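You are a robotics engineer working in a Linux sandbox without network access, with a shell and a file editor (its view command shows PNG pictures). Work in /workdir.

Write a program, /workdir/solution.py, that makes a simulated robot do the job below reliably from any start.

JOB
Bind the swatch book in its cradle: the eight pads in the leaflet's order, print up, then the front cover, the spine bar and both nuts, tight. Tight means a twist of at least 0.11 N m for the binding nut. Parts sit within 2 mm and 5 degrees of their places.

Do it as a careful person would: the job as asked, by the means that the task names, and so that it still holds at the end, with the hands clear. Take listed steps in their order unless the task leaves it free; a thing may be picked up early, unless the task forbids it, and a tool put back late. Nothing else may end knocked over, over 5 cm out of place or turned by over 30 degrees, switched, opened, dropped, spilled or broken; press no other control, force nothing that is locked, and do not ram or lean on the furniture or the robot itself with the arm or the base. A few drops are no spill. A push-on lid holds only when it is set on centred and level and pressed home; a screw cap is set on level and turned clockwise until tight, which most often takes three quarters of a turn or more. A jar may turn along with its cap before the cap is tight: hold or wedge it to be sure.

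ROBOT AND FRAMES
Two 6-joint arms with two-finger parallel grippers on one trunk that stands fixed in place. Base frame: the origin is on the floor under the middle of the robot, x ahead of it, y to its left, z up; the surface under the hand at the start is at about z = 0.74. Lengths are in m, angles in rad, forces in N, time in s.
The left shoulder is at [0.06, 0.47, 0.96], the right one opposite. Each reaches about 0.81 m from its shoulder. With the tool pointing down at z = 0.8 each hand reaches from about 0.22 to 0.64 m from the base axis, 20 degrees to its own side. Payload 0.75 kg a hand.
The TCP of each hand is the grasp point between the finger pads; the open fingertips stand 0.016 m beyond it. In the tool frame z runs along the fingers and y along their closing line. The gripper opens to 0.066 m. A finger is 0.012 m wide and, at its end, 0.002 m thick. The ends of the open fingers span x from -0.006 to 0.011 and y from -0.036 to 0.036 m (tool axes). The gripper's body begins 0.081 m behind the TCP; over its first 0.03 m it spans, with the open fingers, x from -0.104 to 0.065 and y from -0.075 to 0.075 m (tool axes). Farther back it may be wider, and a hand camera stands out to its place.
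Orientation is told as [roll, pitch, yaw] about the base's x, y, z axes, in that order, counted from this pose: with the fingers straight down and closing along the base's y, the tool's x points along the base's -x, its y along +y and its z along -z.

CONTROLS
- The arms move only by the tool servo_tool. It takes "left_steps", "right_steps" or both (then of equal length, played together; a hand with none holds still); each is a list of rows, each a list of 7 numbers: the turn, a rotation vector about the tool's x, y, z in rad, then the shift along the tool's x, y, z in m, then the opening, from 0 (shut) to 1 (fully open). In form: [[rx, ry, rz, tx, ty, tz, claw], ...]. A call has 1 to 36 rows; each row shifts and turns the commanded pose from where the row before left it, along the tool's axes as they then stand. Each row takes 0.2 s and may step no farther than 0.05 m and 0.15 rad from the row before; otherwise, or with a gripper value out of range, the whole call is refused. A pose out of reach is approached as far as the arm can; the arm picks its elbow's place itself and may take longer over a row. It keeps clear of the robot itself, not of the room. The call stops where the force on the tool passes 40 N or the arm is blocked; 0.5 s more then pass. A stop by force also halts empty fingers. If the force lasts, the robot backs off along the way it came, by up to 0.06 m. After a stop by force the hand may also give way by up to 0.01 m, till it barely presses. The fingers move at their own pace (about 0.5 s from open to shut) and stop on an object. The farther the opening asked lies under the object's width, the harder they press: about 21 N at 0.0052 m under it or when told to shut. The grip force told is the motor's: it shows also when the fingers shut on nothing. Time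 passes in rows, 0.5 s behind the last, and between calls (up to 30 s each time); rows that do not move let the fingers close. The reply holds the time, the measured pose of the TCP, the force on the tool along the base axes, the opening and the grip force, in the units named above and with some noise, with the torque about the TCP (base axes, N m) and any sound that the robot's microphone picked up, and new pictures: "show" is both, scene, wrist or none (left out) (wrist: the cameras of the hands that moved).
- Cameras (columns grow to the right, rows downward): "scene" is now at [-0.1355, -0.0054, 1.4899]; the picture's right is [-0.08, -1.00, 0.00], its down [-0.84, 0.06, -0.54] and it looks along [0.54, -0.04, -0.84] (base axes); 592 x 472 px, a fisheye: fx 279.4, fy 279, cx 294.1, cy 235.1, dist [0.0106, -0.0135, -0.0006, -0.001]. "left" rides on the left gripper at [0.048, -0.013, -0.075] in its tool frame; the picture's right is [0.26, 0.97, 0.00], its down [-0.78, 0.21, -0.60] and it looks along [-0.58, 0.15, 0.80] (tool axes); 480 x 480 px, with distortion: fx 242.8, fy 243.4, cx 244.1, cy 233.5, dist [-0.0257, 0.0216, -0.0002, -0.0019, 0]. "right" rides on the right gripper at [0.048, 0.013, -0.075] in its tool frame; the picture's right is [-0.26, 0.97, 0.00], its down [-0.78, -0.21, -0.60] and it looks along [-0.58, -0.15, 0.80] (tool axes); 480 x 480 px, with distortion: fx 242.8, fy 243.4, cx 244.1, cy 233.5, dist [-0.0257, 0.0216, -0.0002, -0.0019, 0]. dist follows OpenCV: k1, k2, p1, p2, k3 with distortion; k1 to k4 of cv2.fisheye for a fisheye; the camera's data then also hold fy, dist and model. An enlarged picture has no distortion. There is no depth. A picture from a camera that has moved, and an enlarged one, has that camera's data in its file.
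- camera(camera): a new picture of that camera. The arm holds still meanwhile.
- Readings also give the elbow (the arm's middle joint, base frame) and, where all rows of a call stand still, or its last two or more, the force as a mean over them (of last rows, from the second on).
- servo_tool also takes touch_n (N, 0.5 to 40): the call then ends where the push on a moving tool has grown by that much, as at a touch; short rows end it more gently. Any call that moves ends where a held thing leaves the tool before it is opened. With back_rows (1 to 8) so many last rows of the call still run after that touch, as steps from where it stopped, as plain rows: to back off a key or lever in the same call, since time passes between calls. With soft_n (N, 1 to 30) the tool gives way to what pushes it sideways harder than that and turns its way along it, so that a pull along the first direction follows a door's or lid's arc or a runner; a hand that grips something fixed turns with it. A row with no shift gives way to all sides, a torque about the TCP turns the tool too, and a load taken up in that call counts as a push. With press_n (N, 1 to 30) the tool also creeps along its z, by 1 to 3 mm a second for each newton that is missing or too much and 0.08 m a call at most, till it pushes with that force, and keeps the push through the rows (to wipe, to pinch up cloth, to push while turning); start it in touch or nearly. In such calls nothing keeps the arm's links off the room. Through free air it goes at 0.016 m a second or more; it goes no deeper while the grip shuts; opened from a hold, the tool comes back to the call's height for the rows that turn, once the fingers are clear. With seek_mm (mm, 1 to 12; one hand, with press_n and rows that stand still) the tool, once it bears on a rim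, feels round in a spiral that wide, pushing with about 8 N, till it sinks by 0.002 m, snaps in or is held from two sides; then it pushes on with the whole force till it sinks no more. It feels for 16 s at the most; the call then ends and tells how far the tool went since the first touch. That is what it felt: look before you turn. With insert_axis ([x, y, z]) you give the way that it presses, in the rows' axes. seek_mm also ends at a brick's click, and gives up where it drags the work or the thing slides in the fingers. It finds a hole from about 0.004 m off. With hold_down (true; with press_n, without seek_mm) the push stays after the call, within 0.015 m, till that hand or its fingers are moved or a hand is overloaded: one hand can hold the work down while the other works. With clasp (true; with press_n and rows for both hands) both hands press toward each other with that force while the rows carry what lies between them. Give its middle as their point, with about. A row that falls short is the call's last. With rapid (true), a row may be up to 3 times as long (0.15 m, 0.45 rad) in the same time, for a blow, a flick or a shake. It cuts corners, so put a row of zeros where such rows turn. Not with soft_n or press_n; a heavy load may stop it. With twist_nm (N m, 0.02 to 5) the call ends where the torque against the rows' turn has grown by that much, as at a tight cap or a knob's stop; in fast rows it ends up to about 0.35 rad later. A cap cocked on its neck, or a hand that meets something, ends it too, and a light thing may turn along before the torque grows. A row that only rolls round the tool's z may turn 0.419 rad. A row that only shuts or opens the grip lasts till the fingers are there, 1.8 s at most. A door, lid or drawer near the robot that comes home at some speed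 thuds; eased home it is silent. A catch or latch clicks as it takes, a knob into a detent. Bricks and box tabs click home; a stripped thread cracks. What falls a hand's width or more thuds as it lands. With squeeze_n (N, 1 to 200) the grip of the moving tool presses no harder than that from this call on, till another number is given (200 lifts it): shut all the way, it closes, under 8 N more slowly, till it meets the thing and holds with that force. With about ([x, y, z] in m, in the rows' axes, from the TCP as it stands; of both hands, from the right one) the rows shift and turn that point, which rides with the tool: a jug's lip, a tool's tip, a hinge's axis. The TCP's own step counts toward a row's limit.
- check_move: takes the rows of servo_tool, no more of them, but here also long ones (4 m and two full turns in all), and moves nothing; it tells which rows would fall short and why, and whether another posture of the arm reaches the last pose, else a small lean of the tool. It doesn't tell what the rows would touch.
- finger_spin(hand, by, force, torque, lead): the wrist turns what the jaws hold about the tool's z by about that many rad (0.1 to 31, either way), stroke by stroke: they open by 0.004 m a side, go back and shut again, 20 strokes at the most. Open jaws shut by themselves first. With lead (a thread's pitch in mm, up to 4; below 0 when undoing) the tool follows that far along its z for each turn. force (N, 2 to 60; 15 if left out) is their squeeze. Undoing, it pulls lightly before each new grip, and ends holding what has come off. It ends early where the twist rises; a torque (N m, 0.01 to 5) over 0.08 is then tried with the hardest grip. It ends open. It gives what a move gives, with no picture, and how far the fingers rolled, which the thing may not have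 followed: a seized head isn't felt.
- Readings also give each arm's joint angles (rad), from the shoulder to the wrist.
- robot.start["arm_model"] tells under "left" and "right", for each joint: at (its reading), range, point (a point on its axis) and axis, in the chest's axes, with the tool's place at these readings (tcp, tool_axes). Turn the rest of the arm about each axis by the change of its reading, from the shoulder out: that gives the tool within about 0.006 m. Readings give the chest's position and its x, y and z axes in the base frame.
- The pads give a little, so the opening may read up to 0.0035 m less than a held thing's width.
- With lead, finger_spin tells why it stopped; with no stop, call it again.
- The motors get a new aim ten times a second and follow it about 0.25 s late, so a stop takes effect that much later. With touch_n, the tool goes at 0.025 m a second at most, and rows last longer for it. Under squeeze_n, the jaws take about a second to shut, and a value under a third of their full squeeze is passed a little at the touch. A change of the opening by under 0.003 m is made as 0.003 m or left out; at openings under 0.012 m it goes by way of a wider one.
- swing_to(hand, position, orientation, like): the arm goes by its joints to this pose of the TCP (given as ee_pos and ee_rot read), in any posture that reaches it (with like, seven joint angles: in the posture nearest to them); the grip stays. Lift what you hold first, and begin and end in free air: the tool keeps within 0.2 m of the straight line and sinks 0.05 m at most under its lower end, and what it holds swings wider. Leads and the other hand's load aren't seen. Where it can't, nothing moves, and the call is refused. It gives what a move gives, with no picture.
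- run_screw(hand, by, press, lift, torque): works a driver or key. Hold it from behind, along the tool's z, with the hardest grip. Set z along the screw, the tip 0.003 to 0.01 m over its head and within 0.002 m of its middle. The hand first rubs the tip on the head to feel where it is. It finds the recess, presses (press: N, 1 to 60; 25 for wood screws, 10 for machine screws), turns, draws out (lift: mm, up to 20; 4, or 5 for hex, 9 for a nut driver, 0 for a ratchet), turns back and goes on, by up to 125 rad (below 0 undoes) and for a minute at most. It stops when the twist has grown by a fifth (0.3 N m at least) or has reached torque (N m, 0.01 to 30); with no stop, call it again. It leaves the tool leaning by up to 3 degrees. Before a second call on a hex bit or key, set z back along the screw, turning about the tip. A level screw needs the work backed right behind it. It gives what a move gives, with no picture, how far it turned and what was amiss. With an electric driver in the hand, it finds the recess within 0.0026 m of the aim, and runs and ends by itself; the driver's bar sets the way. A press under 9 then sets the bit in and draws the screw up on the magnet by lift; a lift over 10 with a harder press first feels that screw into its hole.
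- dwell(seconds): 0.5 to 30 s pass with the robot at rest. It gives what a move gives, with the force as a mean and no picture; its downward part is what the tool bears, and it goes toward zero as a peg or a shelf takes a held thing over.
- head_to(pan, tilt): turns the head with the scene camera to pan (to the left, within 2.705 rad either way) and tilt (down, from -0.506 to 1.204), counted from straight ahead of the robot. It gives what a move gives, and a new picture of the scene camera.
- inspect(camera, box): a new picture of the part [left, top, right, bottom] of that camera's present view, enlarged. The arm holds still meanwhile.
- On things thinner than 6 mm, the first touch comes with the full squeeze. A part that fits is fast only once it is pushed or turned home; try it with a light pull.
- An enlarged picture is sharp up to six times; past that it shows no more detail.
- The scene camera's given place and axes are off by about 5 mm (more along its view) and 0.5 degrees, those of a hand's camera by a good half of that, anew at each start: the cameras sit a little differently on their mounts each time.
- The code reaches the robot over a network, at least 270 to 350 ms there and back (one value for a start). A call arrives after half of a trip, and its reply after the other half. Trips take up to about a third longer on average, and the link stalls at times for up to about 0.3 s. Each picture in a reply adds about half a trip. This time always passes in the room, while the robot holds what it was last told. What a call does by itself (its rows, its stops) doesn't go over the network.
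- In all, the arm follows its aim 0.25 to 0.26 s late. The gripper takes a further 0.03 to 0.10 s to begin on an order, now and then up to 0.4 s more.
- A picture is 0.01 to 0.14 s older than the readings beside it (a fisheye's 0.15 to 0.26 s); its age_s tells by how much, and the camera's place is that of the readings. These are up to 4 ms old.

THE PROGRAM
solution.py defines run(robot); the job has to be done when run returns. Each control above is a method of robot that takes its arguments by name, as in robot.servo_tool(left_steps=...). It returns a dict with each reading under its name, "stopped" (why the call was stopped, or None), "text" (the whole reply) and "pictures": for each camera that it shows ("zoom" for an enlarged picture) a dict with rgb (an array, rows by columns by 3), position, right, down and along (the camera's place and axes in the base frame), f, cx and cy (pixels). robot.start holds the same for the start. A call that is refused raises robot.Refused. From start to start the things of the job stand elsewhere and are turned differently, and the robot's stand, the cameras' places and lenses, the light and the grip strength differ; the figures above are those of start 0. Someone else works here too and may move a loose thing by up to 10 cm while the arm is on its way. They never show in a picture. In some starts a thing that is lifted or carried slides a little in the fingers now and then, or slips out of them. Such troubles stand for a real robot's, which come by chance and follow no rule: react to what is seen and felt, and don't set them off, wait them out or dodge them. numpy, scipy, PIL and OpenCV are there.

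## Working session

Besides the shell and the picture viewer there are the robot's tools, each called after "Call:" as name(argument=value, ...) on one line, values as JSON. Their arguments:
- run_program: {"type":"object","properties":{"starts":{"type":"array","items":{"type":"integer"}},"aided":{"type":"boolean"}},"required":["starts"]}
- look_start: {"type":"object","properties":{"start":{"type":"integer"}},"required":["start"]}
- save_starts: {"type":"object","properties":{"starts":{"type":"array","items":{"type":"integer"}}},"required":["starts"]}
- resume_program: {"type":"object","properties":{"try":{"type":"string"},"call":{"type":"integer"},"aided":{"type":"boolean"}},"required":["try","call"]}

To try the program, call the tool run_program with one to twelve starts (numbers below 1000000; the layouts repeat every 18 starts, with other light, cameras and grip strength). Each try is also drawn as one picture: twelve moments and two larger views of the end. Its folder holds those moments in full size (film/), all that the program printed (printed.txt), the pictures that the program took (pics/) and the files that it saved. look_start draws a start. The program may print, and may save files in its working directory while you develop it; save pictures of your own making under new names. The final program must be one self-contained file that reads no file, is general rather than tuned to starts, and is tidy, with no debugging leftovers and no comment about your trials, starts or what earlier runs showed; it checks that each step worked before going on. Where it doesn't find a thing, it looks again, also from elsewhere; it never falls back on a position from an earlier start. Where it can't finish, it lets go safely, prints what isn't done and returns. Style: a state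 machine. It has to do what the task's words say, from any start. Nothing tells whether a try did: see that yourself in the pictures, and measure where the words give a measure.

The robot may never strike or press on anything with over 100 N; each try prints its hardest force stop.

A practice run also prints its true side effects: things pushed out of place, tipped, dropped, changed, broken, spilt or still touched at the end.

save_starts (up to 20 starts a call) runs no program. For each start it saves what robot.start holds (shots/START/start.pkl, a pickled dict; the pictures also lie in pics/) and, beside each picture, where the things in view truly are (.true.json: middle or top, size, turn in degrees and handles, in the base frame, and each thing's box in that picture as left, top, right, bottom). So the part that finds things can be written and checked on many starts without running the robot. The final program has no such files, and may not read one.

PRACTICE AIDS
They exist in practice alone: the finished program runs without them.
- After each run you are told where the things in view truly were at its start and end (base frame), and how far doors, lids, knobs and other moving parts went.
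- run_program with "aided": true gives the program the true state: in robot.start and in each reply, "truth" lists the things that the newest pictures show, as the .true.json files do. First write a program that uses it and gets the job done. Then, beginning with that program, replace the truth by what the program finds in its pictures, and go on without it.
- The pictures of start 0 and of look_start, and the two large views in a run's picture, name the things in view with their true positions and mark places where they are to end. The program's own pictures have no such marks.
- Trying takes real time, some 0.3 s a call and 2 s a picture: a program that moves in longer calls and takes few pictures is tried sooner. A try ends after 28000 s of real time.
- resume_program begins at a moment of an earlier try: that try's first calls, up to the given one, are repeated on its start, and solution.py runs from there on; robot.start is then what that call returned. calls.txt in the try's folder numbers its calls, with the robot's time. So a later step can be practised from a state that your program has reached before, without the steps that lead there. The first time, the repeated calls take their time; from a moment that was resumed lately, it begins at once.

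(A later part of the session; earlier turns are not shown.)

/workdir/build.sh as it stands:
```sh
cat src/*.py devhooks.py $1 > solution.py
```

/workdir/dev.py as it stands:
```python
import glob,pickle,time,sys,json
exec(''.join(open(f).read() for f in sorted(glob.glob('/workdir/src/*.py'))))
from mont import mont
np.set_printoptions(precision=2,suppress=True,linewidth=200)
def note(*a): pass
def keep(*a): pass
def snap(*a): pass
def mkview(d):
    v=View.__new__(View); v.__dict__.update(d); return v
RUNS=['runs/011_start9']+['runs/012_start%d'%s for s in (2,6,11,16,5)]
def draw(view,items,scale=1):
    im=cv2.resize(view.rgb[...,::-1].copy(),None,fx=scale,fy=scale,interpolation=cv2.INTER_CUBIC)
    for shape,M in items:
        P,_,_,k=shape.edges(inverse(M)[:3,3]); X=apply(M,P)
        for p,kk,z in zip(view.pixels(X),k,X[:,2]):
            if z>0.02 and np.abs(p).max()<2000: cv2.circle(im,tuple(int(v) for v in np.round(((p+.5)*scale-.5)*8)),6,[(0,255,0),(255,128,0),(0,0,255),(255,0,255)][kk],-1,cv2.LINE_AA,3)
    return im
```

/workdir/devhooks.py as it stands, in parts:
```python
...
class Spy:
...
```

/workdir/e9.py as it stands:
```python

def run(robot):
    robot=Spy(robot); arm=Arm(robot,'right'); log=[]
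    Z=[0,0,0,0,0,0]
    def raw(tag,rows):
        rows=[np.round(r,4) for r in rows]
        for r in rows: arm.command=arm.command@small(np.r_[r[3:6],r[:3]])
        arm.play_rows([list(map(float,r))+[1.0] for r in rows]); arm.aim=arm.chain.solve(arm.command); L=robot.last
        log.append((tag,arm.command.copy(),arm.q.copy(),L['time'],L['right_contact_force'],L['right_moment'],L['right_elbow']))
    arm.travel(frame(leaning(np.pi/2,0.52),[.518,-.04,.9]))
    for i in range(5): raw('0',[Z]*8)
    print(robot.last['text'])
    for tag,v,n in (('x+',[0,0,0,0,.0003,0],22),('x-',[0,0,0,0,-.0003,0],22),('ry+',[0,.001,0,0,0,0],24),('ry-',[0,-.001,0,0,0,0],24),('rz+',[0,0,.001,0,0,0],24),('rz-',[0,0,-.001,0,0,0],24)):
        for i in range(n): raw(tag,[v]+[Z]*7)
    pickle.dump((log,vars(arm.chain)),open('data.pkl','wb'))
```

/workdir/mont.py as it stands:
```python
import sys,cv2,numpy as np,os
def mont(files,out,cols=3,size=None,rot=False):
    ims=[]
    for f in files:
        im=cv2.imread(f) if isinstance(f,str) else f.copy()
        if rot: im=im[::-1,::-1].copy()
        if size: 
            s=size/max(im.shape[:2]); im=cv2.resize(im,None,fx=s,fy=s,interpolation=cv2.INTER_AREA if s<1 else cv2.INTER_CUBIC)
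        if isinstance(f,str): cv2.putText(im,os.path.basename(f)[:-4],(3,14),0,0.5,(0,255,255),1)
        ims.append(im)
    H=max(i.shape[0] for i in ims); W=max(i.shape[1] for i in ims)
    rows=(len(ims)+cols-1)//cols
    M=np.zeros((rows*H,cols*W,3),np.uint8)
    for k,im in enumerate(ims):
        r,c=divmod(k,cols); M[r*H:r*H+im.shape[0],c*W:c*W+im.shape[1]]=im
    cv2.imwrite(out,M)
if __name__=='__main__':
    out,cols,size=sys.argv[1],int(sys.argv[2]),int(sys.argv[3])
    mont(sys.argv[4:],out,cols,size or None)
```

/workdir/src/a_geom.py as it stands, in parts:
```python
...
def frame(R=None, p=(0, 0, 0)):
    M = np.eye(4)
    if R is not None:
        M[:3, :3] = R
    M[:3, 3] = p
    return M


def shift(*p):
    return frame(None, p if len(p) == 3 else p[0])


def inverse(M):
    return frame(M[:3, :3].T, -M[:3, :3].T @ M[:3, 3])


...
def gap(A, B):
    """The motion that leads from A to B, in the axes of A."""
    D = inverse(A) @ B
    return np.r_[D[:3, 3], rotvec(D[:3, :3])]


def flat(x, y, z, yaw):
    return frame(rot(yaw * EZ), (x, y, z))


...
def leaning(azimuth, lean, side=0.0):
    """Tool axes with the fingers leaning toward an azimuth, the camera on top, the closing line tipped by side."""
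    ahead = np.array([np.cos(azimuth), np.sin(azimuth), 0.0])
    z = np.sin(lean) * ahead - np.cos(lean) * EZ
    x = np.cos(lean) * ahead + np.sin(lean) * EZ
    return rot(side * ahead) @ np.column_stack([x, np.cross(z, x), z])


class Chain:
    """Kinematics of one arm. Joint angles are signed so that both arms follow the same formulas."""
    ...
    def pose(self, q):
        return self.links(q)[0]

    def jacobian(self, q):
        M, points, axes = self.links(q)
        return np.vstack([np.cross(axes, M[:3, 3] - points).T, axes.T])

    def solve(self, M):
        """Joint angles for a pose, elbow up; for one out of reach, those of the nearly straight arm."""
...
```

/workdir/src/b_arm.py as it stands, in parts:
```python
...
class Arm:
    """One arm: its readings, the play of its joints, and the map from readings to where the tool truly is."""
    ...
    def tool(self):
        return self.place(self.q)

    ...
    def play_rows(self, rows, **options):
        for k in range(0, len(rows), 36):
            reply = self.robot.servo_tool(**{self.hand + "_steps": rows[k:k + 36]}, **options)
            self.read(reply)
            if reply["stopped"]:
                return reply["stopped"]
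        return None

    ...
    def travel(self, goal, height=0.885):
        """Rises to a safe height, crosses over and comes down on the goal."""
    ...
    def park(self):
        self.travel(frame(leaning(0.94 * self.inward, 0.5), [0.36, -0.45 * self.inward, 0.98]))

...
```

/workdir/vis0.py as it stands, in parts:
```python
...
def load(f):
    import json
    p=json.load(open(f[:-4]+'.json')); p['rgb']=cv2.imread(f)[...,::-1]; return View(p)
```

```bash
cd /workdir; sed -i "s/L\['right_contact_force'\]/L.get('right_mean force',L['right_contact_force'])/" e9.py; cat > an14.py <<'E'
from dev import *
log,cv=pickle.load(open(glob.glob('runs/018*/data.pkl')[0],'rb'))
ch=Chain.__new__(Chain); ch.__dict__.update(cv)
np.set_printoptions(precision=1,suppress=True,linewidth=200,floatmode='fixed',formatter={'float':lambda x:'%5.1f'%x})
a0=ch.solve(log[0][1]); C0=log[0][1]
for i,(tag,C,q,t,F,M,el) in enumerate(log):
    a=ch.solve(C); tau=ch.jacobian(q).T@np.r_[F,M]
    print(i,'%-3s'%tag,'q-aim',(q-a)*1e3,'tau',tau*10,'err',(ch.pose(q)-C)[:3,3]*1e3)
E
python3 an14.py
```

```text
0 0   q-aim [  2.0   6.6 -12.1   1.2   9.2   1.2] tau [  2.4  -7.3  -2.2   0.7   2.5  -0.1] err [ -0.9   1.6  -0.1]
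1 0   q-aim [  1.7   7.2 -12.8   1.3   9.2   1.2] tau [  4.3   0.3  14.5  -0.7  15.3   0.2] err [ -0.7   1.5  -0.3]
2 0   q-aim [  1.7   7.7 -13.7   1.2   9.1   1.2] tau [ 13.6   2.6  15.6   0.8  15.9  -0.3] err [ -0.5   1.6  -0.3]
3 0   q-aim [  1.3   8.2 -13.9   1.6   8.8   1.1] tau [  6.2   0.1  11.9  -0.2  12.8  -0.2] err [ -0.3   1.5  -0.4]
4 0   q-aim [  1.2   9.3 -15.7   1.6   9.4   1.1] tau [  2.8   0.5   9.7  -0.6  10.0  -0.1] err [ -0.2   1.6  -0.6]
5 x+  q-aim [  1.5   8.2 -13.2   1.7   8.0   0.8] tau [  4.9  -1.5   8.3   0.2   9.6   0.1] err [ -0.4   1.5  -0.7]
6 x+  q-aim [  1.6   7.1 -10.5   1.7   6.6   0.5] tau [  1.5  -0.9   6.6  -0.6   7.7  -0.1] err [ -0.6   1.4  -0.9]
7 x+  q-aim [  1.9   5.8  -7.8   1.9   5.3   0.2] tau [  5.2  -5.1   1.5   1.4   4.4   0.0] err [ -0.9   1.4  -1.0]
8 x+  q-aim [  2.1   4.8  -5.3   2.0   4.3  -0.1] tau [  5.5  -5.9  -0.2   1.9   3.3   0.1] err [ -1.2   1.4  -1.2]
9 x+  q-aim [  2.2   3.5  -2.5   2.3   3.1  -0.2] tau [  5.4  -1.4   3.6   1.3   4.7   0.2] err [ -1.5   1.3  -1.3]
10 x+  q-aim [  2.5   2.9  -1.3   2.2   1.9  -0.4] tau [ 10.0  11.2  26.4  -1.6  21.7   0.1] err [ -1.5   1.4  -1.3]
11 x+  q-aim [  2.6   1.7  -0.6   2.2   1.7  -0.9] tau [ 12.3  15.2  31.4  -2.2  25.2  -0.3] err [ -1.6   1.4  -0.8]
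12 x+  q-aim [  2.9   1.3  -2.6   2.4   3.3  -1.3] tau [ 18.3  10.5  28.7   0.6  25.1   0.0] err [ -1.7   1.7   0.2]
13 x+  q-aim [  3.0   0.5  -1.4   2.9   2.3  -1.6] tau [ 11.2   7.7  24.7  -0.7  22.2  -0.1] err [ -1.8   1.7   0.3]
14 x+  q-aim [  2.6   0.3  -0.4   3.0   2.5  -1.7] tau [ 13.1   7.6  27.2  -0.8  24.8   0.1] err [ -1.8   1.4   0.1]
15 x+  q-aim [  2.2  -0.2   0.6   2.9   1.3  -2.3] tau [  9.5   9.5  24.7  -1.2  21.4   0.0] err [ -1.5   1.2   0.1]
16 x+  q-aim [  2.2  -0.9   1.9   3.2   1.0  -2.6] tau [ 13.4   6.0  19.3   0.3  17.5  -0.1] err [ -1.7   1.2   0.0]
17 x+  q-aim [  2.7   0.4  -0.6   3.2   1.5  -2.4] tau [ 10.7   6.0  26.6  -0.7  25.2   0.3] err [ -1.6   1.6   0.2]
18 x+  q-aim [  2.3   0.8  -1.8   3.5   2.5  -3.0] tau [ 13.4  19.1  33.7  -1.6  26.1   0.3] err [ -1.5   1.5   0.3]
19 x+  q-aim [  2.2  -0.1  -0.3   3.7   1.7  -3.4] tau [ 12.6   8.9  24.5  -0.4  21.5  -0.0] err [ -1.5   1.5   0.4]
20 x+  q-aim [  2.3   1.9  -4.6   3.9   3.8  -0.7] tau [ 12.9  17.7  34.8  -1.9  28.3   0.0] err [ -1.4   1.8   0.5]
21 x+  q-aim [  2.7   0.7  -2.3   4.1   1.9  -1.0] tau [ 14.4   8.0  24.2   0.7  22.0   0.2] err [ -1.5   1.9   0.6]
22 x+  q-aim [  2.4   1.6  -5.4   4.0   5.3  -1.5] tau [  9.9  15.2  30.5  -1.7  24.7   0.1] err [ -1.6   1.8   1.0]
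23 x+  q-aim [  2.1   1.1  -4.2   4.4   3.9  -1.9] tau [ 12.9   5.3  23.8   0.6  23.2   0.2] err [ -1.4   1.7   1.0]
24 x+  q-aim [  2.2   0.2  -2.8   4.4   2.9  -2.2] tau [ 10.9   9.6  21.4  -0.2  18.1   0.1] err [ -1.4   1.7   1.1]
25 x+  q-aim [  2.0   1.0  -1.6   4.2   1.7  -2.3] tau [ 15.6  11.4  28.1  -0.1  24.5  -0.0] err [ -1.3   1.5   0.2]
26 x+  q-aim [  2.1   4.5  -7.9   4.8   3.2  -0.8] tau [  8.9  15.8  33.2  -2.4  27.7   0.3] err [ -0.9   2.1   0.2]
27 x-  q-aim [  1.8   6.9 -12.9   3.8   6.0  -0.3] tau [  8.5   4.9  21.9  -0.5  21.4   0.1] err [ -0.4   2.1   0.3]
28 x-  q-aim [  1.3   9.3 -17.4   3.5   7.6   0.3] tau [  0.8 -14.7 -11.7   2.5  -4.7  -0.2] err [  0.1   2.1   0.3]
29 x-  q-aim [  0.7  11.9 -19.6   3.0   9.2   0.3] tau [ -0.3 -13.1 -14.3   2.5  -8.2   0.1] err [  0.4   1.8  -0.7]
30 x-  q-aim [  0.5  12.9 -18.5   2.9   8.4   1.0] tau [ -3.1 -16.8 -19.7   3.0 -12.0   0.2] err [  0.4   1.6  -1.7]
31 x-  q-aim [ -0.2  14.6 -20.3   3.2   9.9   1.2] tau [ -1.3  -9.5 -12.7   2.0  -8.0   0.2] err [  0.7   1.4  -2.2]
32 x-  q-aim [ -0.3  16.1 -21.2   3.1  10.1   1.4] tau [ -3.7 -14.4 -18.6   2.3 -12.0  -0.1] err [  0.8   1.4  -2.8]
33 x-  q-aim [ -0.8  17.5 -21.3   3.0  10.3   1.6] tau [ -8.5  -8.7 -15.9   0.1 -12.4   0.2] err [  0.9   1.1  -3.7]
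34 x-  q-aim [ -1.1  18.9 -23.2   2.6  11.6   1.9] tau [ -4.1 -14.0 -16.7   2.1 -10.1   0.1] err [  1.1   0.9  -4.0]
35 x-  q-aim [ -1.3  20.3 -17.6   2.7   8.2   2.4] tau [-13.5 -10.9 -20.6  -0.2 -16.4  -0.1] err [  0.9   0.5  -6.6]
36 x-  q-aim [ -1.3  21.2 -18.7   2.3   8.3   2.7] tau [ -6.3  -4.8 -15.9   0.5 -14.1  -0.2] err [  1.0   0.5  -6.9]
37 x-  q-aim [ -1.6  22.2 -18.0   2.2   9.8   1.0] tau [ -6.6  -7.1 -22.1   1.3 -19.7  -0.2] err [  0.7   0.1  -7.8]
38 x-  q-aim [ -1.7  23.2 -17.2   1.9   8.7   1.4] tau [-11.6  -7.9 -23.3   0.5 -20.7   0.1] err [  0.8  -0.0  -8.7]
39 x-  q-aim [ -2.0  24.0 -17.5   1.8   9.8   1.8] tau [ -9.8  -6.9 -26.3   1.0 -24.4  -0.1] err [  0.8  -0.2  -9.2]
40 x-  q-aim [ -2.5  24.1 -13.3   2.5   7.6   0.1] tau [-12.0 -10.5 -27.8   0.8 -24.0  -0.1] err [  0.6  -0.7 -10.5]
41 x-  q-aim [ -2.7  24.6 -15.0   2.3   8.4   0.4] tau [-12.1  -5.2 -21.6  -0.2 -20.5   0.3] err [  0.9  -0.7 -10.3]
42 x-  q-aim [ -3.0  24.8  -6.0   2.3   5.8  -2.3] tau [-13.0  -7.5 -29.6   0.5 -27.3  -0.0] err [ -0.1  -1.6 -13.5]
43 x-  q-aim [ -3.2  24.8  -7.0   2.2   6.5  -2.0] tau [-13.5  -0.8 -23.8  -0.5 -24.9   0.0] err [  0.1  -1.7 -13.2]
44 x-  q-aim [ -3.4  26.0  -9.8   2.1   7.7  -1.7] tau [ -9.2  -7.4 -23.7   0.6 -20.9  -0.2] err [  0.4  -1.6 -13.0]
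45 x-  q-aim [ -3.6  26.3 -11.8   2.2   8.6  -1.4] tau [ -9.1   0.5 -17.5  -0.1 -18.7   0.2] err [  0.6  -1.5 -12.5]
46 x-  q-aim [ -3.7  26.1 -13.3   1.8   8.9  -1.0] tau [ -4.8  -5.0 -18.7   1.0 -17.0  -0.3] err [  0.9  -1.5 -11.9]
47 x-  q-aim [ -3.9  26.9 -16.2   1.7  10.3  -0.9] tau [ -1.1   2.7 -12.0   1.0 -13.8  -0.2] err [  1.2  -1.4 -11.4]
48 x-  q-aim [ -3.9  27.2 -12.1   1.7   7.7  -0.7] tau [-10.1  -6.3 -28.3   1.4 -26.3   0.0] err [  0.9  -1.6 -13.0]
49 ry+ q-aim [ -3.4  27.1 -13.2   0.5   9.1   0.3] tau [ -6.4  -9.7 -27.4   2.1 -23.4  -0.2] err [  0.8  -1.6 -12.7]
50 ry+ q-aim [ -2.9  25.7 -12.0  -0.7   8.7   1.3] tau [ -7.7   0.8 -18.3   0.1 -19.5   0.1] err [  0.6  -1.6 -12.3]
51 ry+ q-aim [ -2.6  25.4 -13.0  -1.9  10.1   2.4] tau [ -8.1  -2.4 -17.7  -0.0 -17.6   0.3] err [  0.6  -1.6 -11.9]
52 ry+ q-aim [ -2.3  24.9 -13.7  -3.0  10.2   3.4] tau [ -3.3   4.9  -4.4  -0.6  -7.6   0.1] err [  0.7  -1.5 -11.4]
53 ry+ q-aim [ -2.1  24.0 -14.6  -4.2  11.2   4.5] tau [ -5.7   1.9  -5.8  -1.3  -7.5  -0.2] err [  0.7  -1.5 -10.7]
54 ry+ q-aim [ -2.0  24.0 -16.0  -3.5  12.4   5.4] tau [ -6.6   6.5  -3.4  -2.2  -7.3  -0.2] err [  0.6  -1.3 -10.2]
55 ry+ q-aim [ -1.5  24.4 -18.6  -4.7  14.4   6.2] tau [ -4.8  -0.4  -6.8  -1.0  -7.3  -0.4] err [  0.6  -1.1  -9.7]
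56 ry+ q-aim [ -1.2  23.4 -18.2  -4.0  14.7   7.4] tau [  2.2  -3.8 -13.2   2.0 -11.1  -0.2] err [  0.3  -0.9  -9.2]
57 ry+ q-aim [ -0.4  23.7 -19.7  -5.1  15.8   8.2] tau [ -1.1   3.2  -7.0  -0.2  -8.3  -0.3] err [  0.1  -0.6  -9.0]
58 ry+ q-aim [ -0.3  23.9 -20.5  -3.3  14.3   5.4] tau [-11.7  -3.0 -21.5  -1.0 -20.8  -0.3] err [  0.3  -0.1  -8.6]
59 ry+ q-aim [ -0.0  23.3 -19.9  -4.5  14.8   6.3] tau [-12.0  -4.2 -18.7  -0.7 -17.3  -0.4] err [  0.1  -0.2  -8.6]
60 ry+ q-aim [  0.0  23.6 -14.3  -5.5   9.8   6.3] tau [-11.7 -14.3 -30.8   1.2 -24.6   0.1] err [  0.1  -0.6 -10.6]
61 ry+ q-aim [  0.2  23.3 -14.5  -6.8  10.8   7.3] tau [-10.1  -6.3 -20.9   0.2 -18.3   0.1] err [ -0.0  -0.7 -10.5]
62 ry+ q-aim [  0.4  22.8 -14.3  -5.7  10.9   6.3] tau [ -7.4  -4.4 -19.7   0.5 -17.9  -0.0] err [ -0.2  -0.5 -10.2]
63 ry+ q-aim [  0.7  22.9 -14.9  -7.1  11.5   7.6] tau [ -5.4  -3.8 -16.6  -0.1 -15.0  -0.4] err [ -0.2  -0.5 -10.1]
64 ry+ q-aim [  0.9  22.5 -15.1  -8.1  12.0   8.6] tau [ -7.3   3.9 -10.0  -0.8 -12.2   0.1] err [ -0.3  -0.6 -10.0]
65 ry+ q-aim [  1.3  22.3 -16.0  -7.3  11.8   7.6] tau [ -9.6  -6.7 -20.5   0.3 -17.6  -0.1] err [ -0.3  -0.1  -9.4]
66 ry+ q-aim [  1.4  21.6 -15.4  -7.8  12.3   8.5] tau [ -8.4   1.7 -12.8  -1.1 -14.0  -0.1] err [ -0.5  -0.3  -9.3]
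67 ry+ q-aim [  1.6  21.8 -16.7  -9.0  13.5   9.6] tau [ -3.1  -6.4 -17.0   1.4 -13.9  -0.1] err [ -0.5  -0.3  -9.1]
68 ry+ q-aim [  2.0  21.2  -9.1   3.6   5.9   0.5] tau [ -9.6  -5.6 -24.6   0.4 -22.2  -0.2] err [ -1.6   1.4 -10.0]
69 ry+ q-aim [  2.1  20.9  -9.0   2.6   6.4   1.8] tau [ -8.5  -5.7 -23.7   0.7 -21.4  -0.3] err [ -1.7   1.2 -10.0]
70 ry+ q-aim [  2.3  20.8  -9.6   1.3   6.6   2.8] tau [ -5.3  -3.5 -19.9   1.0 -18.3  -0.1] err [ -1.6   1.2  -9.8]
71 ry+ q-aim [  2.3  20.3  -9.5   0.5   7.0   3.6] tau [ -9.6  -3.2 -16.4  -0.2 -15.2   0.1] err [ -1.5   1.1  -9.6]
72 ry+ q-aim [  2.3  20.5 -10.8  -0.7   8.1   4.6] tau [ -3.7  -3.4 -14.8   1.4 -13.3   0.3] err [ -1.4   1.0  -9.4]
73 ry- q-aim [  1.9  19.1  -9.0   0.3   7.1   3.6] tau [ -5.7   2.0 -10.5  -0.2 -11.6  -0.1] err [ -1.4   0.9  -9.1]
74 ry- q-aim [  1.5  18.4  -7.9   1.5   6.2   2.6] tau [ -0.5  -1.6  -9.8   1.2  -9.0   0.1] err [ -1.3   0.8  -8.9]
75 ry- q-aim [  1.2  16.6  -5.4   2.9   5.0   1.5] tau [ -8.5  -0.1  -8.5  -0.6  -9.0   0.5] err [ -1.5   0.7  -8.4]
76 ry- q-aim [  0.9  15.5  -3.8   4.0   3.5   0.7] tau [ -8.7   1.3  -6.5  -1.7  -7.6  -0.1] err [ -1.4   0.6  -8.2]
77 ry- q-aim [  0.5  14.5  -2.3   5.1   2.0  -0.4] tau [  1.6  -3.5  -8.1   1.9  -6.3   0.2] err [ -1.2   0.6  -7.9]
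78 ry- q-aim [  0.2  13.7  -0.9   6.3   1.3  -1.4] tau [ -0.4  -1.2  -8.7   0.8  -8.2  -0.4] err [ -1.3   0.5  -7.8]
79 ry- q-aim [ -0.2  12.9   0.1   7.5   0.3  -2.4] tau [  2.9   0.0  -6.7   1.5  -6.6   0.1] err [ -1.2   0.5  -7.5]
80 ry- q-aim [ -0.4  12.7  -2.2   3.7   5.5  -0.5] tau [ -0.4   0.9  -0.5   0.4  -0.4  -0.2] err [ -1.3  -0.2  -7.1]
81 ry- q-aim [ -0.6  11.9  -1.3   4.8   4.2  -1.5] tau [  9.4   2.8   2.0   2.4   1.7   0.2] err [ -1.2  -0.2  -6.8]
82 ry- q-aim [ -0.9  10.9   0.2   6.1   1.9  -2.6] tau [  2.2  -3.7  -2.1   1.4   0.3   0.1] err [ -1.0  -0.1  -6.5]
83 ry- q-aim [ -1.1  10.1   1.2   7.2   0.5  -3.6] tau [  0.5   8.6  13.1  -1.5   9.0   0.3] err [ -0.9  -0.0  -6.2]
84 ry- q-aim [ -1.5   9.7  -3.7   6.2   3.3  -4.6] tau [ 12.8  17.8  29.7  -1.0  21.4   0.6] err [ -0.3   0.1  -4.4]
85 ry- q-aim [ -1.8   9.2  -3.4   7.5   3.3  -5.6] tau [  4.4  -0.1   7.2   0.6   7.0   0.4] err [ -0.3   0.1  -4.1]
86 ry- q-aim [ -2.1   9.1  -3.4   8.6   2.8  -6.5] tau [  3.3   4.2   7.6  -0.2   5.3  -0.0] err [ -0.1   0.1  -3.9]
87 ry- q-aim [ -2.8   8.4  -2.2   9.7   1.7  -7.6] tau [ -0.5   7.8  10.5  -1.5   6.3   0.2] err [  0.1  -0.1  -3.8]
88 ry- q-aim [ -3.0   7.9  -1.0  10.8   0.6  -8.6] tau [ -1.5   1.5   4.2  -0.5   3.0   0.3] err [  0.1  -0.1  -3.8]
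89 ry- q-aim [ -3.0   7.6  -0.7   0.2  -0.5  -5.5] tau [  0.3   2.5   6.5  -0.8   5.0  -0.1] err [  1.2  -1.5  -4.5]
90 ry- q-aim [ -3.2   7.0   0.4   1.4  -1.7  -6.5] tau [ -6.9   6.0   8.5  -2.9   5.0   0.1] err [  1.2  -1.4  -4.4]
91 ry- q-aim [ -3.2   7.2 -12.1   1.3  11.0   0.3] tau [  8.9  13.0  30.3  -2.2  24.5   0.1] err [  1.0  -1.0  -0.6]
92 ry- q-aim [ -3.4   7.8 -12.9   2.6  10.4  -0.6] tau [  5.7   7.3  23.3  -1.5  20.2   0.4] err [  1.2  -0.8  -0.6]
93 ry- q-aim [ -3.5   7.4 -11.9   3.6   9.1   0.1] tau [  9.6   8.9  19.8  -0.4  16.2   0.0] err [  1.3  -0.7  -0.6]
94 ry- q-aim [ -3.7   7.7 -11.8   4.7   8.4  -0.9] tau [  2.8   2.8  11.3  -0.6  10.2   0.1] err [  1.3  -0.6  -0.6]
95 ry- q-aim [ -3.7   7.9 -11.0   6.0   7.5  -1.9] tau [ -0.0   3.5   9.1  -1.4   7.5   0.1] err [  1.2  -0.5  -0.9]
96 ry- q-aim [ -3.7   7.6 -10.4   5.7   7.4  -2.7] tau [  0.9   0.9   9.2  -1.2   9.1  -0.0] err [  1.2  -0.5  -1.0]
97 rz+ q-aim [ -3.7   7.9 -10.4   5.7   7.5  -3.7] tau [  8.5   0.5   7.5   1.4   8.0  -0.1] err [  1.1  -0.6  -1.2]
98 rz+ q-aim [ -3.5   7.8 -10.4   5.8   7.6  -4.7] tau [  2.9   4.2   9.6  -0.6   7.6  -0.3] err [  1.0  -0.5  -1.1]
99 rz+ q-aim [ -3.4   8.9 -12.0   5.6   8.4  -5.6] tau [  0.8  -0.4   6.7  -0.3   6.9   0.3] err [  1.1  -0.4  -1.2]
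100 rz+ q-aim [ -3.6   9.3 -12.0   5.5   8.3   2.1] tau [  2.5  -9.6  -6.9   2.7  -1.3   0.5] err [  1.2  -0.5  -1.5]
101 rz+ q-aim [ -3.3   9.4 -10.6   3.7   7.4   1.5] tau [ -4.6  -5.6  -3.8   0.1  -0.7  -0.0] err [  1.1  -0.6  -2.2]
102 rz+ q-aim [ -3.1   9.4  -9.8   3.6   6.3   0.5] tau [ -2.5  -3.0  -2.5   0.5  -0.5   0.2] err [  1.1  -0.6  -2.4]
103 rz+ q-aim [ -3.0   9.7  -9.6   3.6   6.3  -0.6] tau [ -2.8  -1.8  -1.8   0.4  -0.9   0.2] err [  1.0  -0.6  -2.7]
104 rz+ q-aim [ -2.7   9.6  -9.7   3.7   6.3  -1.5] tau [ -4.8  -2.7  -6.8   0.2  -5.3  -0.2] err [  0.9  -0.4  -2.6]
105 rz+ q-aim [ -2.6   9.4  -8.4   3.8   5.6  -2.6] tau [  2.9  -3.3  -5.5   2.1  -3.3   0.0] err [  0.8  -0.4  -2.9]
106 rz+ q-aim [ -2.5   9.6  -8.2   3.7   5.9  -3.6] tau [ -2.2  -5.6  -6.6   0.8  -3.7  -0.1] err [  0.7  -0.4  -3.1]
107 rz+ q-aim [ -2.2  10.1  -8.2   3.8   5.6  -4.6] tau [ -8.5  -7.2  -8.5  -0.3  -5.4   0.1] err [  0.5  -0.3  -3.4]
108 rz+ q-aim [ -2.1   9.6  -7.0   3.9   5.1  -5.6] tau [  4.1   1.6  -1.3   1.3  -1.7   0.1] err [  0.4  -0.3  -3.5]
109 rz+ q-aim [ -2.1   9.8  -6.9   3.9   5.0  -6.6] tau [  0.1   0.3  -1.3   0.4  -1.1   0.1] err [  0.4  -0.3  -3.6]
110 rz+ q-aim [ -1.9  10.2  -8.2   1.0   7.5   4.6] tau [  6.0   6.0  13.6  -0.0  10.6   0.1] err [  0.3  -0.7  -3.8]
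111 rz+ q-aim [ -1.8  10.0  -8.5   1.0   7.5   3.4] tau [  3.9  11.7  14.7  -0.9   8.8   0.2] err [  0.3  -0.6  -3.6]
112 rz+ q-aim [ -1.6  10.4  -9.7   0.8   8.0   2.5] tau [  4.7   5.9   9.5   0.3   6.7   0.0] err [  0.4  -0.5  -3.4]
113 rz+ q-aim [ -1.4  10.7 -10.8   0.5   9.0   1.6] tau [  1.5   9.5  11.4  -1.1   6.4   0.3] err [  0.3  -0.4  -3.3]
114 rz+ q-aim [ -1.3  10.5 -10.7   0.5   9.2   0.6] tau [ -0.3   5.4   7.6  -1.1   4.6   0.1] err [  0.2  -0.4  -3.2]
115 rz+ q-aim [ -1.2  10.6 -10.8   0.5   9.1  -0.7] tau [ -3.8  -4.4  -0.5  -0.5   1.2   0.1] err [  0.2  -0.3  -3.2]
116 rz+ q-aim [ -1.1  11.0 -12.3   0.4   9.5   0.1] tau [  2.7  11.4  23.2  -2.8  17.6  -0.0] err [  0.3  -0.1  -3.0]
117 rz+ q-aim [ -1.4  10.7 -13.1   0.3   9.9  -0.9] tau [  9.0   9.2  21.1  -0.9  17.4  -0.0] err [  0.5  -0.2  -2.5]
118 rz+ q-aim [ -1.3  10.8 -13.6   0.4  10.4  -1.8] tau [  4.7   7.6  18.4  -1.6  15.2   0.0] err [  0.5  -0.1  -2.4]
119 rz+ q-aim [ -1.2  11.5 -14.9  -1.6  10.7   6.4] tau [  1.9  -2.4   0.3   1.0   1.5   0.0] err [  0.7  -0.2  -2.5]
120 rz+ q-aim [ -1.1  11.6 -14.7  -1.6  10.8   5.4] tau [ -4.6  -0.6   1.7  -0.8   1.8   0.4] err [  0.7  -0.2  -2.6]
121 rz- q-aim [ -1.0  12.2 -15.1  -1.5  11.1   6.4] tau [ -1.7  -3.6   0.2   0.2   2.1   0.3] err [  0.6  -0.2  -2.9]
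122 rz- q-aim [ -0.9  12.4 -15.2  -1.5  10.9   7.4] tau [  2.6   2.7   2.9  -0.2   1.8  -0.3] err [  0.6  -0.1  -3.0]
123 rz- q-aim [ -0.9  12.0 -14.4  -1.7  12.1   9.3] tau [ -1.9   1.8   1.8  -0.4   0.7   0.0] err [  0.3  -0.3  -3.1]
124 rz- q-aim [ -0.5  11.6 -14.5  -3.2  12.1  12.4] tau [  3.3  13.1  25.5  -2.4  19.5   0.6] err [  0.3  -0.3  -2.9]
125 rz- q-aim [ -0.4  12.4 -16.7  -3.3  13.6  13.2] tau [ 11.0  13.6  24.8  -0.9  18.7   0.3] err [  0.3  -0.2  -2.7]
126 rz- q-aim [ -0.1  13.6 -21.7  -3.1  16.8   9.3] tau [ 10.4  10.2  27.3  -1.1  23.2   0.2] err [  0.4   0.3  -1.8]
127 rz- q-aim [ -0.2  14.0 -22.7  -3.0  16.7  10.4] tau [ -0.6   6.8  22.3  -3.4  19.4   0.2] err [  0.6   0.4  -1.7]
128 rz- q-aim [ -0.1  14.6 -23.6  -3.0  17.4   7.6] tau [  2.0  -9.1  -9.0   2.1  -4.5  -0.1] err [  0.5   0.4  -1.8]
129 rz- q-aim [ -0.1  14.3 -22.5  -3.1  16.6  10.2] tau [  1.4  -3.0  -0.7   0.4   1.2  -0.1] err [  0.5   0.4  -2.0]
130 rz- q-aim [  0.1  14.6 -22.4  -2.9  16.5   9.6] tau [ -0.6  -8.5  -5.0   1.2  -0.6  -0.1] err [  0.4   0.4  -2.2]
131 rz- q-aim [  0.5  14.7 -22.2  -3.7  16.6  12.3] tau [ -2.0  -2.4  -3.9   0.4  -2.6   0.2] err [  0.3   0.5  -2.4]
132 rz- q-aim [  0.5  14.7 -21.9  -3.3  17.0  11.6] tau [ -1.8  -2.3  -4.3   0.6  -3.3   0.4] err [  0.1   0.5  -2.5]
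133 rz- q-aim [  0.5  15.0 -21.8  -3.3  16.9  12.8] tau [ -9.7  -1.9  -3.0  -2.1  -2.4  -0.1] err [  0.1   0.5  -2.7]
134 rz- q-aim [  0.5  14.7 -20.4  -3.3  16.4  13.5] tau [ -6.1 -14.5 -17.3   1.3 -10.7   0.0] err [ -0.1   0.4  -3.0]
135 rz- q-aim [  0.4  14.9 -20.0  -3.4  16.7  14.5] tau [ -4.5 -12.7 -14.4   1.6  -8.6   0.5] err [ -0.1   0.2  -3.3]
136 rz- q-aim [  0.3  14.9 -16.7  -3.5  10.3   1.4] tau [-10.0 -13.4 -19.5   0.7 -13.2  -0.1] err [  0.5   0.3  -4.2]
137 rz- q-aim [  0.3  14.6 -15.2  -3.4   9.7   2.6] tau [ -6.3  -9.6 -17.2   1.1 -12.6   0.1] err [  0.4   0.2  -4.5]
138 rz- q-aim [  0.3  14.6 -14.9  -3.4  10.0   3.6] tau [ -8.0 -13.1 -16.9   0.9 -10.8   0.0] err [  0.3   0.1  -4.6]
139 rz- q-aim [  0.1  14.1 -13.6  -3.4   9.4   4.5] tau [ -2.9  -2.9  -9.0   0.5  -7.6  -0.2] err [  0.2  -0.0  -4.7]
140 rz- q-aim [  0.3  14.0 -12.8  -3.4   8.4   5.5] tau [ -3.3  -8.7 -11.4   1.1  -7.3   0.1] err [  0.2   0.1  -4.9]
141 rz- q-aim [  0.4  14.5 -10.2  -3.5   7.8   6.3] tau [-10.2 -13.5 -23.5   1.0 -17.2  -0.3] err [ -0.1  -0.2  -6.1]
142 rz- q-aim [  0.4  14.1  -8.9  -3.2   7.3   7.5] tau [-12.4 -10.1 -20.2  -0.3 -15.9   0.2] err [ -0.3  -0.2  -6.3]
143 rz- q-aim [  0.5  12.9  -6.4  -3.3   5.5   8.4] tau [  0.7 -10.7 -16.0   2.9 -10.5  -0.0] err [ -0.4  -0.3  -6.4]
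144 rz- q-aim [  0.5  12.9  -6.4  -3.3   5.5   9.4] tau [ -2.8   0.6  -9.5   0.4  -9.8   0.2] err [ -0.4  -0.3  -6.4]
```

```bash
cd /workdir; cat > e10.py <<'E'

def run(robot):
    robot=Spy(robot); log=[]
    arms=[Arm(robot,'right'),Arm(robot,'left')]
    for a in arms: a.park()
    def move(arm,d,n=1):
        rows=[]
        for k in range(n):
            t=np.round(arm.command[:3,:3].T@d/n,4); arm.command=arm.command@shift(t); rows.append([0,0,0,*t.tolist(),1.0])
        arm.play_rows(rows); arm.aim=arm.chain.solve(arm.command)
    for arm,(x,y),lean,gain,dz in ((arms[0],(.534,-.04),.52,.7,.002),(arms[0],(.584,-.09),.6,1.0,.002),(arms[1],(.534,.02),.52,.7,.004),(arms[1],(.584,.07),.6,1.0,.004)):
        G=frame(leaning(np.pi/2*arm.inward,lean),[x,y,.9])
        arm.travel(G,0.95)
        part=inverse(G)@flat(x+.016,y+.03*arm.inward,.89,0)
        goal=G@part; L=[]
        for i in range(int(.06/dz)):
            P=arm.tool@part; e=gap(goal,P); L.append(e*1e3)
            move(arm,np.array([-gain*e[0],-gain*e[1],-dz]))
        log.append(L); arm.park()
    pickle.dump(log,open('data.pkl','wb'))
E
sh build.sh e10.py; cat > an15.py <<'E'
import pickle,glob,sys,numpy as np
np.set_printoptions(precision=1,suppress=True,linewidth=250,floatmode='fixed',formatter={'float':lambda x:'%5.1f'%x})
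for f in sorted(glob.glob('runs/%s*/data.pkl'%sys.argv[1])):
  for L in pickle.load(open(f,'rb')):
    L=np.array(L); print(f)
    for k,n in enumerate(('x','y','dz','rx','ry','rz')): print(n.ljust(2),L[:,k] if k!=2 else np.diff(L[:,k],prepend=0))
E
```

```text
(no output)
```

Call:
run_program(starts=[9])

```text
start 9: the program ran to its end; ended at 162 s after 100 calls; force stops 0; side effects: none; picture: runs/019_start9/film.png
truly, at the start (base frame, m): purple swatch pad middle [0.49, -0.215, 0.76], turned -98.0 degrees; blue swatch pad middle [0.416, 0.187, 0.76], turned -89.0 degrees; green swatch pad middle [0.584, 0.191, 0.76], turned -89.0 degrees; yellow swatch pad middle [0.324, -0.19, 0.76], turned -98.0 degrees; orange swatch pad middle [0.332, 0.185, 0.76], turned -89.0 degrees; red swatch pad middle [0.573, -0.227, 0.76], turned -98.0 degrees; pink swatch pad middle [0.5, 0.189, 0.76], turned -89.0 degrees; white swatch pad middle [0.407, -0.203, 0.76], turned -98.0 degrees; front cover middle [0.314, 0.007, 0.759], turned -105.0 degrees; spine bar middle [0.397, -0.015, 0.759], turned -105.0 degrees; binding nut middle [0.387, -0.334, 0.746], turned 117.0 degrees; binding nut middle [0.503, -0.373, 0.746], turned 95.0 degrees; cover rest middle [0.353, -0.003, 0.749], turned -105.0 degrees; pad rest middle [0.458, 0.188, 0.749], turned -89.0 degrees; back cover middle [0.518, -0.01, 0.791], turned -90.0 degrees; pad rest middle [0.449, -0.209, 0.749], turned -98.0 degrees
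truly, at the end (base frame, m): purple swatch pad middle [0.49, -0.215, 0.76], turned -98.0 degrees; blue swatch pad middle [0.416, 0.187, 0.76], turned -89.0 degrees; green swatch pad middle [0.584, 0.191, 0.76], turned -89.0 degrees; yellow swatch pad middle [0.324, -0.19, 0.76], turned -98.0 degrees; orange swatch pad middle [0.332, 0.185, 0.76], turned -89.0 degrees; red swatch pad middle [0.573, -0.227, 0.76], turned -98.0 degrees; pink swatch pad middle [0.5, 0.189, 0.76], turned -89.0 degrees; white swatch pad middle [0.407, -0.203, 0.76], turned -98.0 degrees; front cover middle [0.314, 0.007, 0.759], turned -105.0 degrees; spine bar middle [0.397, -0.015, 0.759], turned -105.0 degrees; binding nut middle [0.387, -0.334, 0.746], turned 117.0 degrees; binding nut middle [0.503, -0.373, 0.746], turned 95.0 degrees; yellow t-shirt middle [0.508, 0.658, 0.753], its own corners (two of the hem, then the upper outer ends) [[0.302, 0.792, 0.742], [0.441, 0.493, 0.744], [0.535, 0.533, 0.741], [0.646, 0.878, 0.742]], the middle of its top edge [0.636, 0.587, 0.742], 58% lying open; pad rest middle [0.449, -0.209, 0.749], turned -98.0 degrees; pad rest middle [0.458, 0.188, 0.749], turned -89.0 degrees
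```

```bash
cd /workdir; python3 an15.py 019
```

```text
runs/019_start9/data.pkl
x  [  1.3   0.2  -1.0  -1.0  -0.5   0.2   1.2   0.2  -0.7  -0.2   0.0   0.6  -1.5  -1.4  -0.7   1.2   1.7   0.3  -0.0   0.7  -0.5  -0.7  -0.3  -0.1   0.3   0.7   1.8   1.9  -0.3  -0.5]
y  [  1.2   0.2  -0.4  -0.4  -0.4   0.4   1.2   0.5  -0.1   0.3   0.7   0.9  -0.4  -0.5  -0.5   0.8   1.0  -0.0  -0.3   0.3  -0.9  -1.0  -0.8  -0.7  -0.5  -0.3   0.2   0.3  -0.6  -0.3]
dz [ -4.2  -5.9  -5.1   0.4   0.4   0.7   0.8  -5.4  -3.9   0.3   0.5   0.2  -7.9  -0.0   0.5   4.4  -1.1  -6.9  -1.6   0.4  -5.2  -0.5   0.2  -0.9  -2.7  -2.0  -0.1  -2.4  -7.0  -0.6]
rx [ -8.4 -12.6 -15.3 -15.0 -14.1 -11.2  -6.6  -9.3 -11.6  -9.9  -7.1  -5.9 -10.2 -10.1  -7.9  -1.6   0.6  -3.4  -3.5  -1.0  -4.7  -4.1  -3.1  -3.0  -3.4  -2.7  -0.6   0.6  -4.2  -3.0]
ry [ -1.7   4.7   8.9   8.4   7.3   2.4  -2.9   1.4   3.0  -0.0  -2.5  -5.4   2.4   2.4  -0.4 -10.0 -11.7  -6.2  -5.0  -8.8  -5.1  -4.2  -5.6  -6.6  -6.4  -6.1  -9.9 -11.7  -6.9  -7.2]
rz [ -1.2  -3.5  -3.2  -3.4  -3.8  -3.8  -3.5  -4.0  -2.3  -2.8  -0.7  -0.6  -0.3  -0.9  -0.1   1.4  -0.2  -1.3  -0.5  -2.6  -2.6  -2.0  -2.8  -2.1  -3.7  -3.3  -5.3  -5.0  -6.1  -5.8]
runs/019_start9/data.pkl
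x  [ -0.2  -1.0  -0.8  -0.7   1.0  -1.1   1.1  -0.1   0.5   0.6   1.2   0.5  -0.7   1.0  -1.3   0.2   0.9  -1.1  -1.3   0.2   0.9  -2.2  -0.7   2.3   0.6  -0.7  -0.4   0.5   1.3  -0.4]
y  [  0.1   0.7   0.8   1.1   0.2  -0.9   0.1  -0.9  -0.8  -0.7  -0.4  -0.4  -0.7   0.4  -0.6  -0.0   0.6   0.3   0.4   1.1   1.8   0.5  -0.6   0.9  -0.5  -1.1  -1.0  -0.9  -0.3   0.2]
dz [-17.1  -1.6   1.2   0.6   0.5 -10.1   6.1  -7.4   0.3  -2.2  -0.0  -3.9  -5.1   4.3  -8.7   2.9   2.1  -7.5  -0.1   3.3   2.0 -11.6   1.2   6.3  -7.5  -5.2   0.0   0.4   0.1  -5.6]
rx [-19.2 -15.9 -14.8 -13.9  -9.5 -15.8  -9.0 -13.6 -12.1 -12.5 -10.1 -12.5 -14.4  -9.3 -14.2 -10.6  -8.4 -12.3 -10.9  -7.4  -5.0 -11.3  -8.8  -1.2  -7.3  -9.0  -8.6  -7.2  -5.8  -7.7]
ry [ 19.2  20.3  18.3  14.0   8.9  20.6   8.4  16.9  13.9  13.6  11.3  14.1  17.8   8.4  18.0  11.2   7.0  13.8  13.6   6.1   1.8  10.9   7.9  -4.5   3.4   8.3   7.3   4.1   0.1   2.4]
rz [ -5.9  -5.0  -4.8   0.3   0.6   0.3  -0.8  -1.6  -3.2  -4.8  -5.6  -7.1  -6.1  -6.6  -5.5  -6.4  -6.8  -6.3  -4.9  -4.9  -4.4  -0.5  -2.5   0.2  -0.1  -1.7  -2.4  -4.5  -6.5  -6.0]
runs/019_start9/data.pkl
x  [  2.2  -0.2  -0.7  -0.6  -1.8  -1.7  -1.3   0.6  -1.2  -0.3   0.2   2.2   1.8  -1.0   0.5]
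y  [ -1.1   0.3  -0.6  -1.1  -0.5  -0.8  -0.6  -1.5   0.2   0.8   0.5  -0.5  -0.6   1.5   0.5]
dz [ -7.0  -6.6  -4.7  -2.5  -6.3  -1.5   0.4   1.0 -12.8   0.4   0.7   1.5  -7.6 -13.2   2.9]
rx [ 22.5  26.6  19.7  17.9  19.8  18.0  15.8   9.5  17.0  15.8  14.0   7.2   7.1  16.0  10.5]
ry [ -0.6   5.4   0.7  -0.8   2.7  -0.7  -2.2 -10.1  -1.4  -4.3  -7.0 -15.3 -14.4  -4.2 -11.6]
rz [ 15.3  16.8  11.9  11.2   9.3   7.1   5.8   7.0   5.9   5.0   6.4   7.7   8.1   7.9   8.6]
runs/019_start9/data.pkl
x  [ -3.8   0.1   2.9  -4.6   3.2  -5.7   6.2  -5.5   8.5  -7.3   5.2  -3.2   0.7  -2.8   2.2]
y  [  0.8  -1.2  -3.1   1.1  -2.7   3.3  -2.8   4.3  -3.7   5.3  -1.9   1.6  -1.4   1.4  -2.4]
dz [ -3.3   7.6  -6.5 -33.9  44.4 -53.8  54.1 -62.2  55.2 -63.2  32.5 -29.7   8.4 -20.9  15.7]
rx [ 12.8   1.0  -5.0  22.0 -15.6  23.5 -22.6  23.3 -26.6  23.6  -7.0  12.0   3.3  17.3  -1.2]
ry [ 11.1  -8.3 -22.1  26.3 -31.9  29.8 -41.9  29.7 -45.2  31.6 -15.6  13.7   4.2  21.5  -1.7]
rz [  9.7   9.7   4.7   0.7   3.1  -0.3   6.0   0.2  10.8   2.4  10.8   8.4   8.2   5.7   6.3]
```

```bash
cd /workdir; cat > e11.py <<'E'

def run(robot):
    robot=Spy(robot); arm=Arm(robot,'right'); log=[]
    Z=[0,0,0,0,0,0,1.0]
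    def go(tag,rows):
        arm.play_rows(rows); L=robot.last
        log.append((tag,arm.command.copy(),arm.q.copy(),L['time'],L.get('right_mean force',L['right_contact_force']),L['right_moment'],L['right_elbow']))
    def kick(d=.04): return [[0,0,d,0,0,0,1.0],[0,0,-d,0,0,0,1.0]]
    arm.travel(frame(leaning(np.pi/2,0.52),[.518,-.04,.9]))
    for i in range(10): go('k',kick()+[Z]*6)
    for i in range(6): go('k3',kick()*3+[Z]*6)
    for j,d in ((4,.002),(3,.002),(0,.0015),(2,.003)):
        for sg in (1,-1):
            for i in range(10):
                aim=arm.aim+sg*d*np.eye(6)[j]; rows=arm.rows([aim],0.012); arm.aim=aim
                go('j%d'%j,rows+kick()+[Z]*6)
    pickle.dump((log,vars(arm.chain)),open('data.pkl','wb'))
E
sh build.sh e11.py; cat > an14.py <<'E'
from dev import *
log,cv=pickle.load(open(glob.glob('runs/%s*/data.pkl'%sys.argv[1])[0],'rb'))
ch=Chain.__new__(Chain); ch.__dict__.update(cv)
np.set_printoptions(precision=1,suppress=True,linewidth=200,floatmode='fixed',formatter={'float':lambda x:'%5.1f'%x})
a0=ch.solve(log[0][1]); C0=log[0][1]
for i,(tag,C,q,t,F,M,el) in enumerate(log):
    a=ch.solve(C); tau=ch.jacobian(q)[:3,:3].T@F
    print(i,'%-3s'%tag,'q-aim',(q-a)*1e3,'tau',tau*10)
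E
```

```text
(no output)
```

Call:
run_program(starts=[9])

```text
start 9: the program ran to its end; ended at 264 s after 97 calls; force stops 0; side effects: none; picture: runs/020_start9/film.png
truly, at the start (base frame, m): purple swatch pad middle [0.49, -0.215, 0.76], turned -98.0 degrees; blue swatch pad middle [0.416, 0.187, 0.76], turned -89.0 degrees; green swatch pad middle [0.584, 0.191, 0.76], turned -89.0 degrees; yellow swatch pad middle [0.324, -0.19, 0.76], turned -98.0 degrees; orange swatch pad middle [0.332, 0.185, 0.76], turned -89.0 degrees; red swatch pad middle [0.573, -0.227, 0.76], turned -98.0 degrees; pink swatch pad middle [0.5, 0.189, 0.76], turned -89.0 degrees; white swatch pad middle [0.407, -0.203, 0.76], turned -98.0 degrees; front cover middle [0.314, 0.007, 0.759], turned -105.0 degrees; spine bar middle [0.397, -0.015, 0.759], turned -105.0 degrees; binding nut middle [0.387, -0.334, 0.746], turned 117.0 degrees; binding nut middle [0.503, -0.373, 0.746], turned 95.0 degrees; cover rest middle [0.353, -0.003, 0.749], turned -105.0 degrees; pad rest middle [0.458, 0.188, 0.749], turned -89.0 degrees; back cover middle [0.518, -0.01, 0.791], turned -90.0 degrees; pad rest middle [0.449, -0.209, 0.749], turned -98.0 degrees
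truly, at the end (base frame, m): purple swatch pad middle [0.49, -0.215, 0.76], turned -98.0 degrees; blue swatch pad middle [0.416, 0.187, 0.76], turned -89.0 degrees; green swatch pad middle [0.584, 0.191, 0.76], turned -89.0 degrees; yellow swatch pad middle [0.324, -0.19, 0.76], turned -98.0 degrees; orange swatch pad middle [0.332, 0.185, 0.76], turned -89.0 degrees; red swatch pad middle [0.573, -0.227, 0.76], turned -98.0 degrees; pink swatch pad middle [0.5, 0.189, 0.76], turned -89.0 degrees; white swatch pad middle [0.407, -0.203, 0.76], turned -98.0 degrees; front cover middle [0.314, 0.007, 0.759], turned -105.0 degrees; spine bar middle [0.397, -0.015, 0.759], turned -105.0 degrees; binding nut middle [0.387, -0.334, 0.746], turned 117.0 degrees; back cover middle [0.518, -0.01, 0.791], turned -90.0 degrees; leaflet middle [0.747, 0.016, 0.873], turned -90.0 degrees; pad rest middle [0.449, -0.209, 0.749], turned -98.0 degrees; cover rest middle [0.353, -0.003, 0.749], turned -105.0 degrees; pad rest middle [0.458, 0.188, 0.749], turned -89.0 degrees
```

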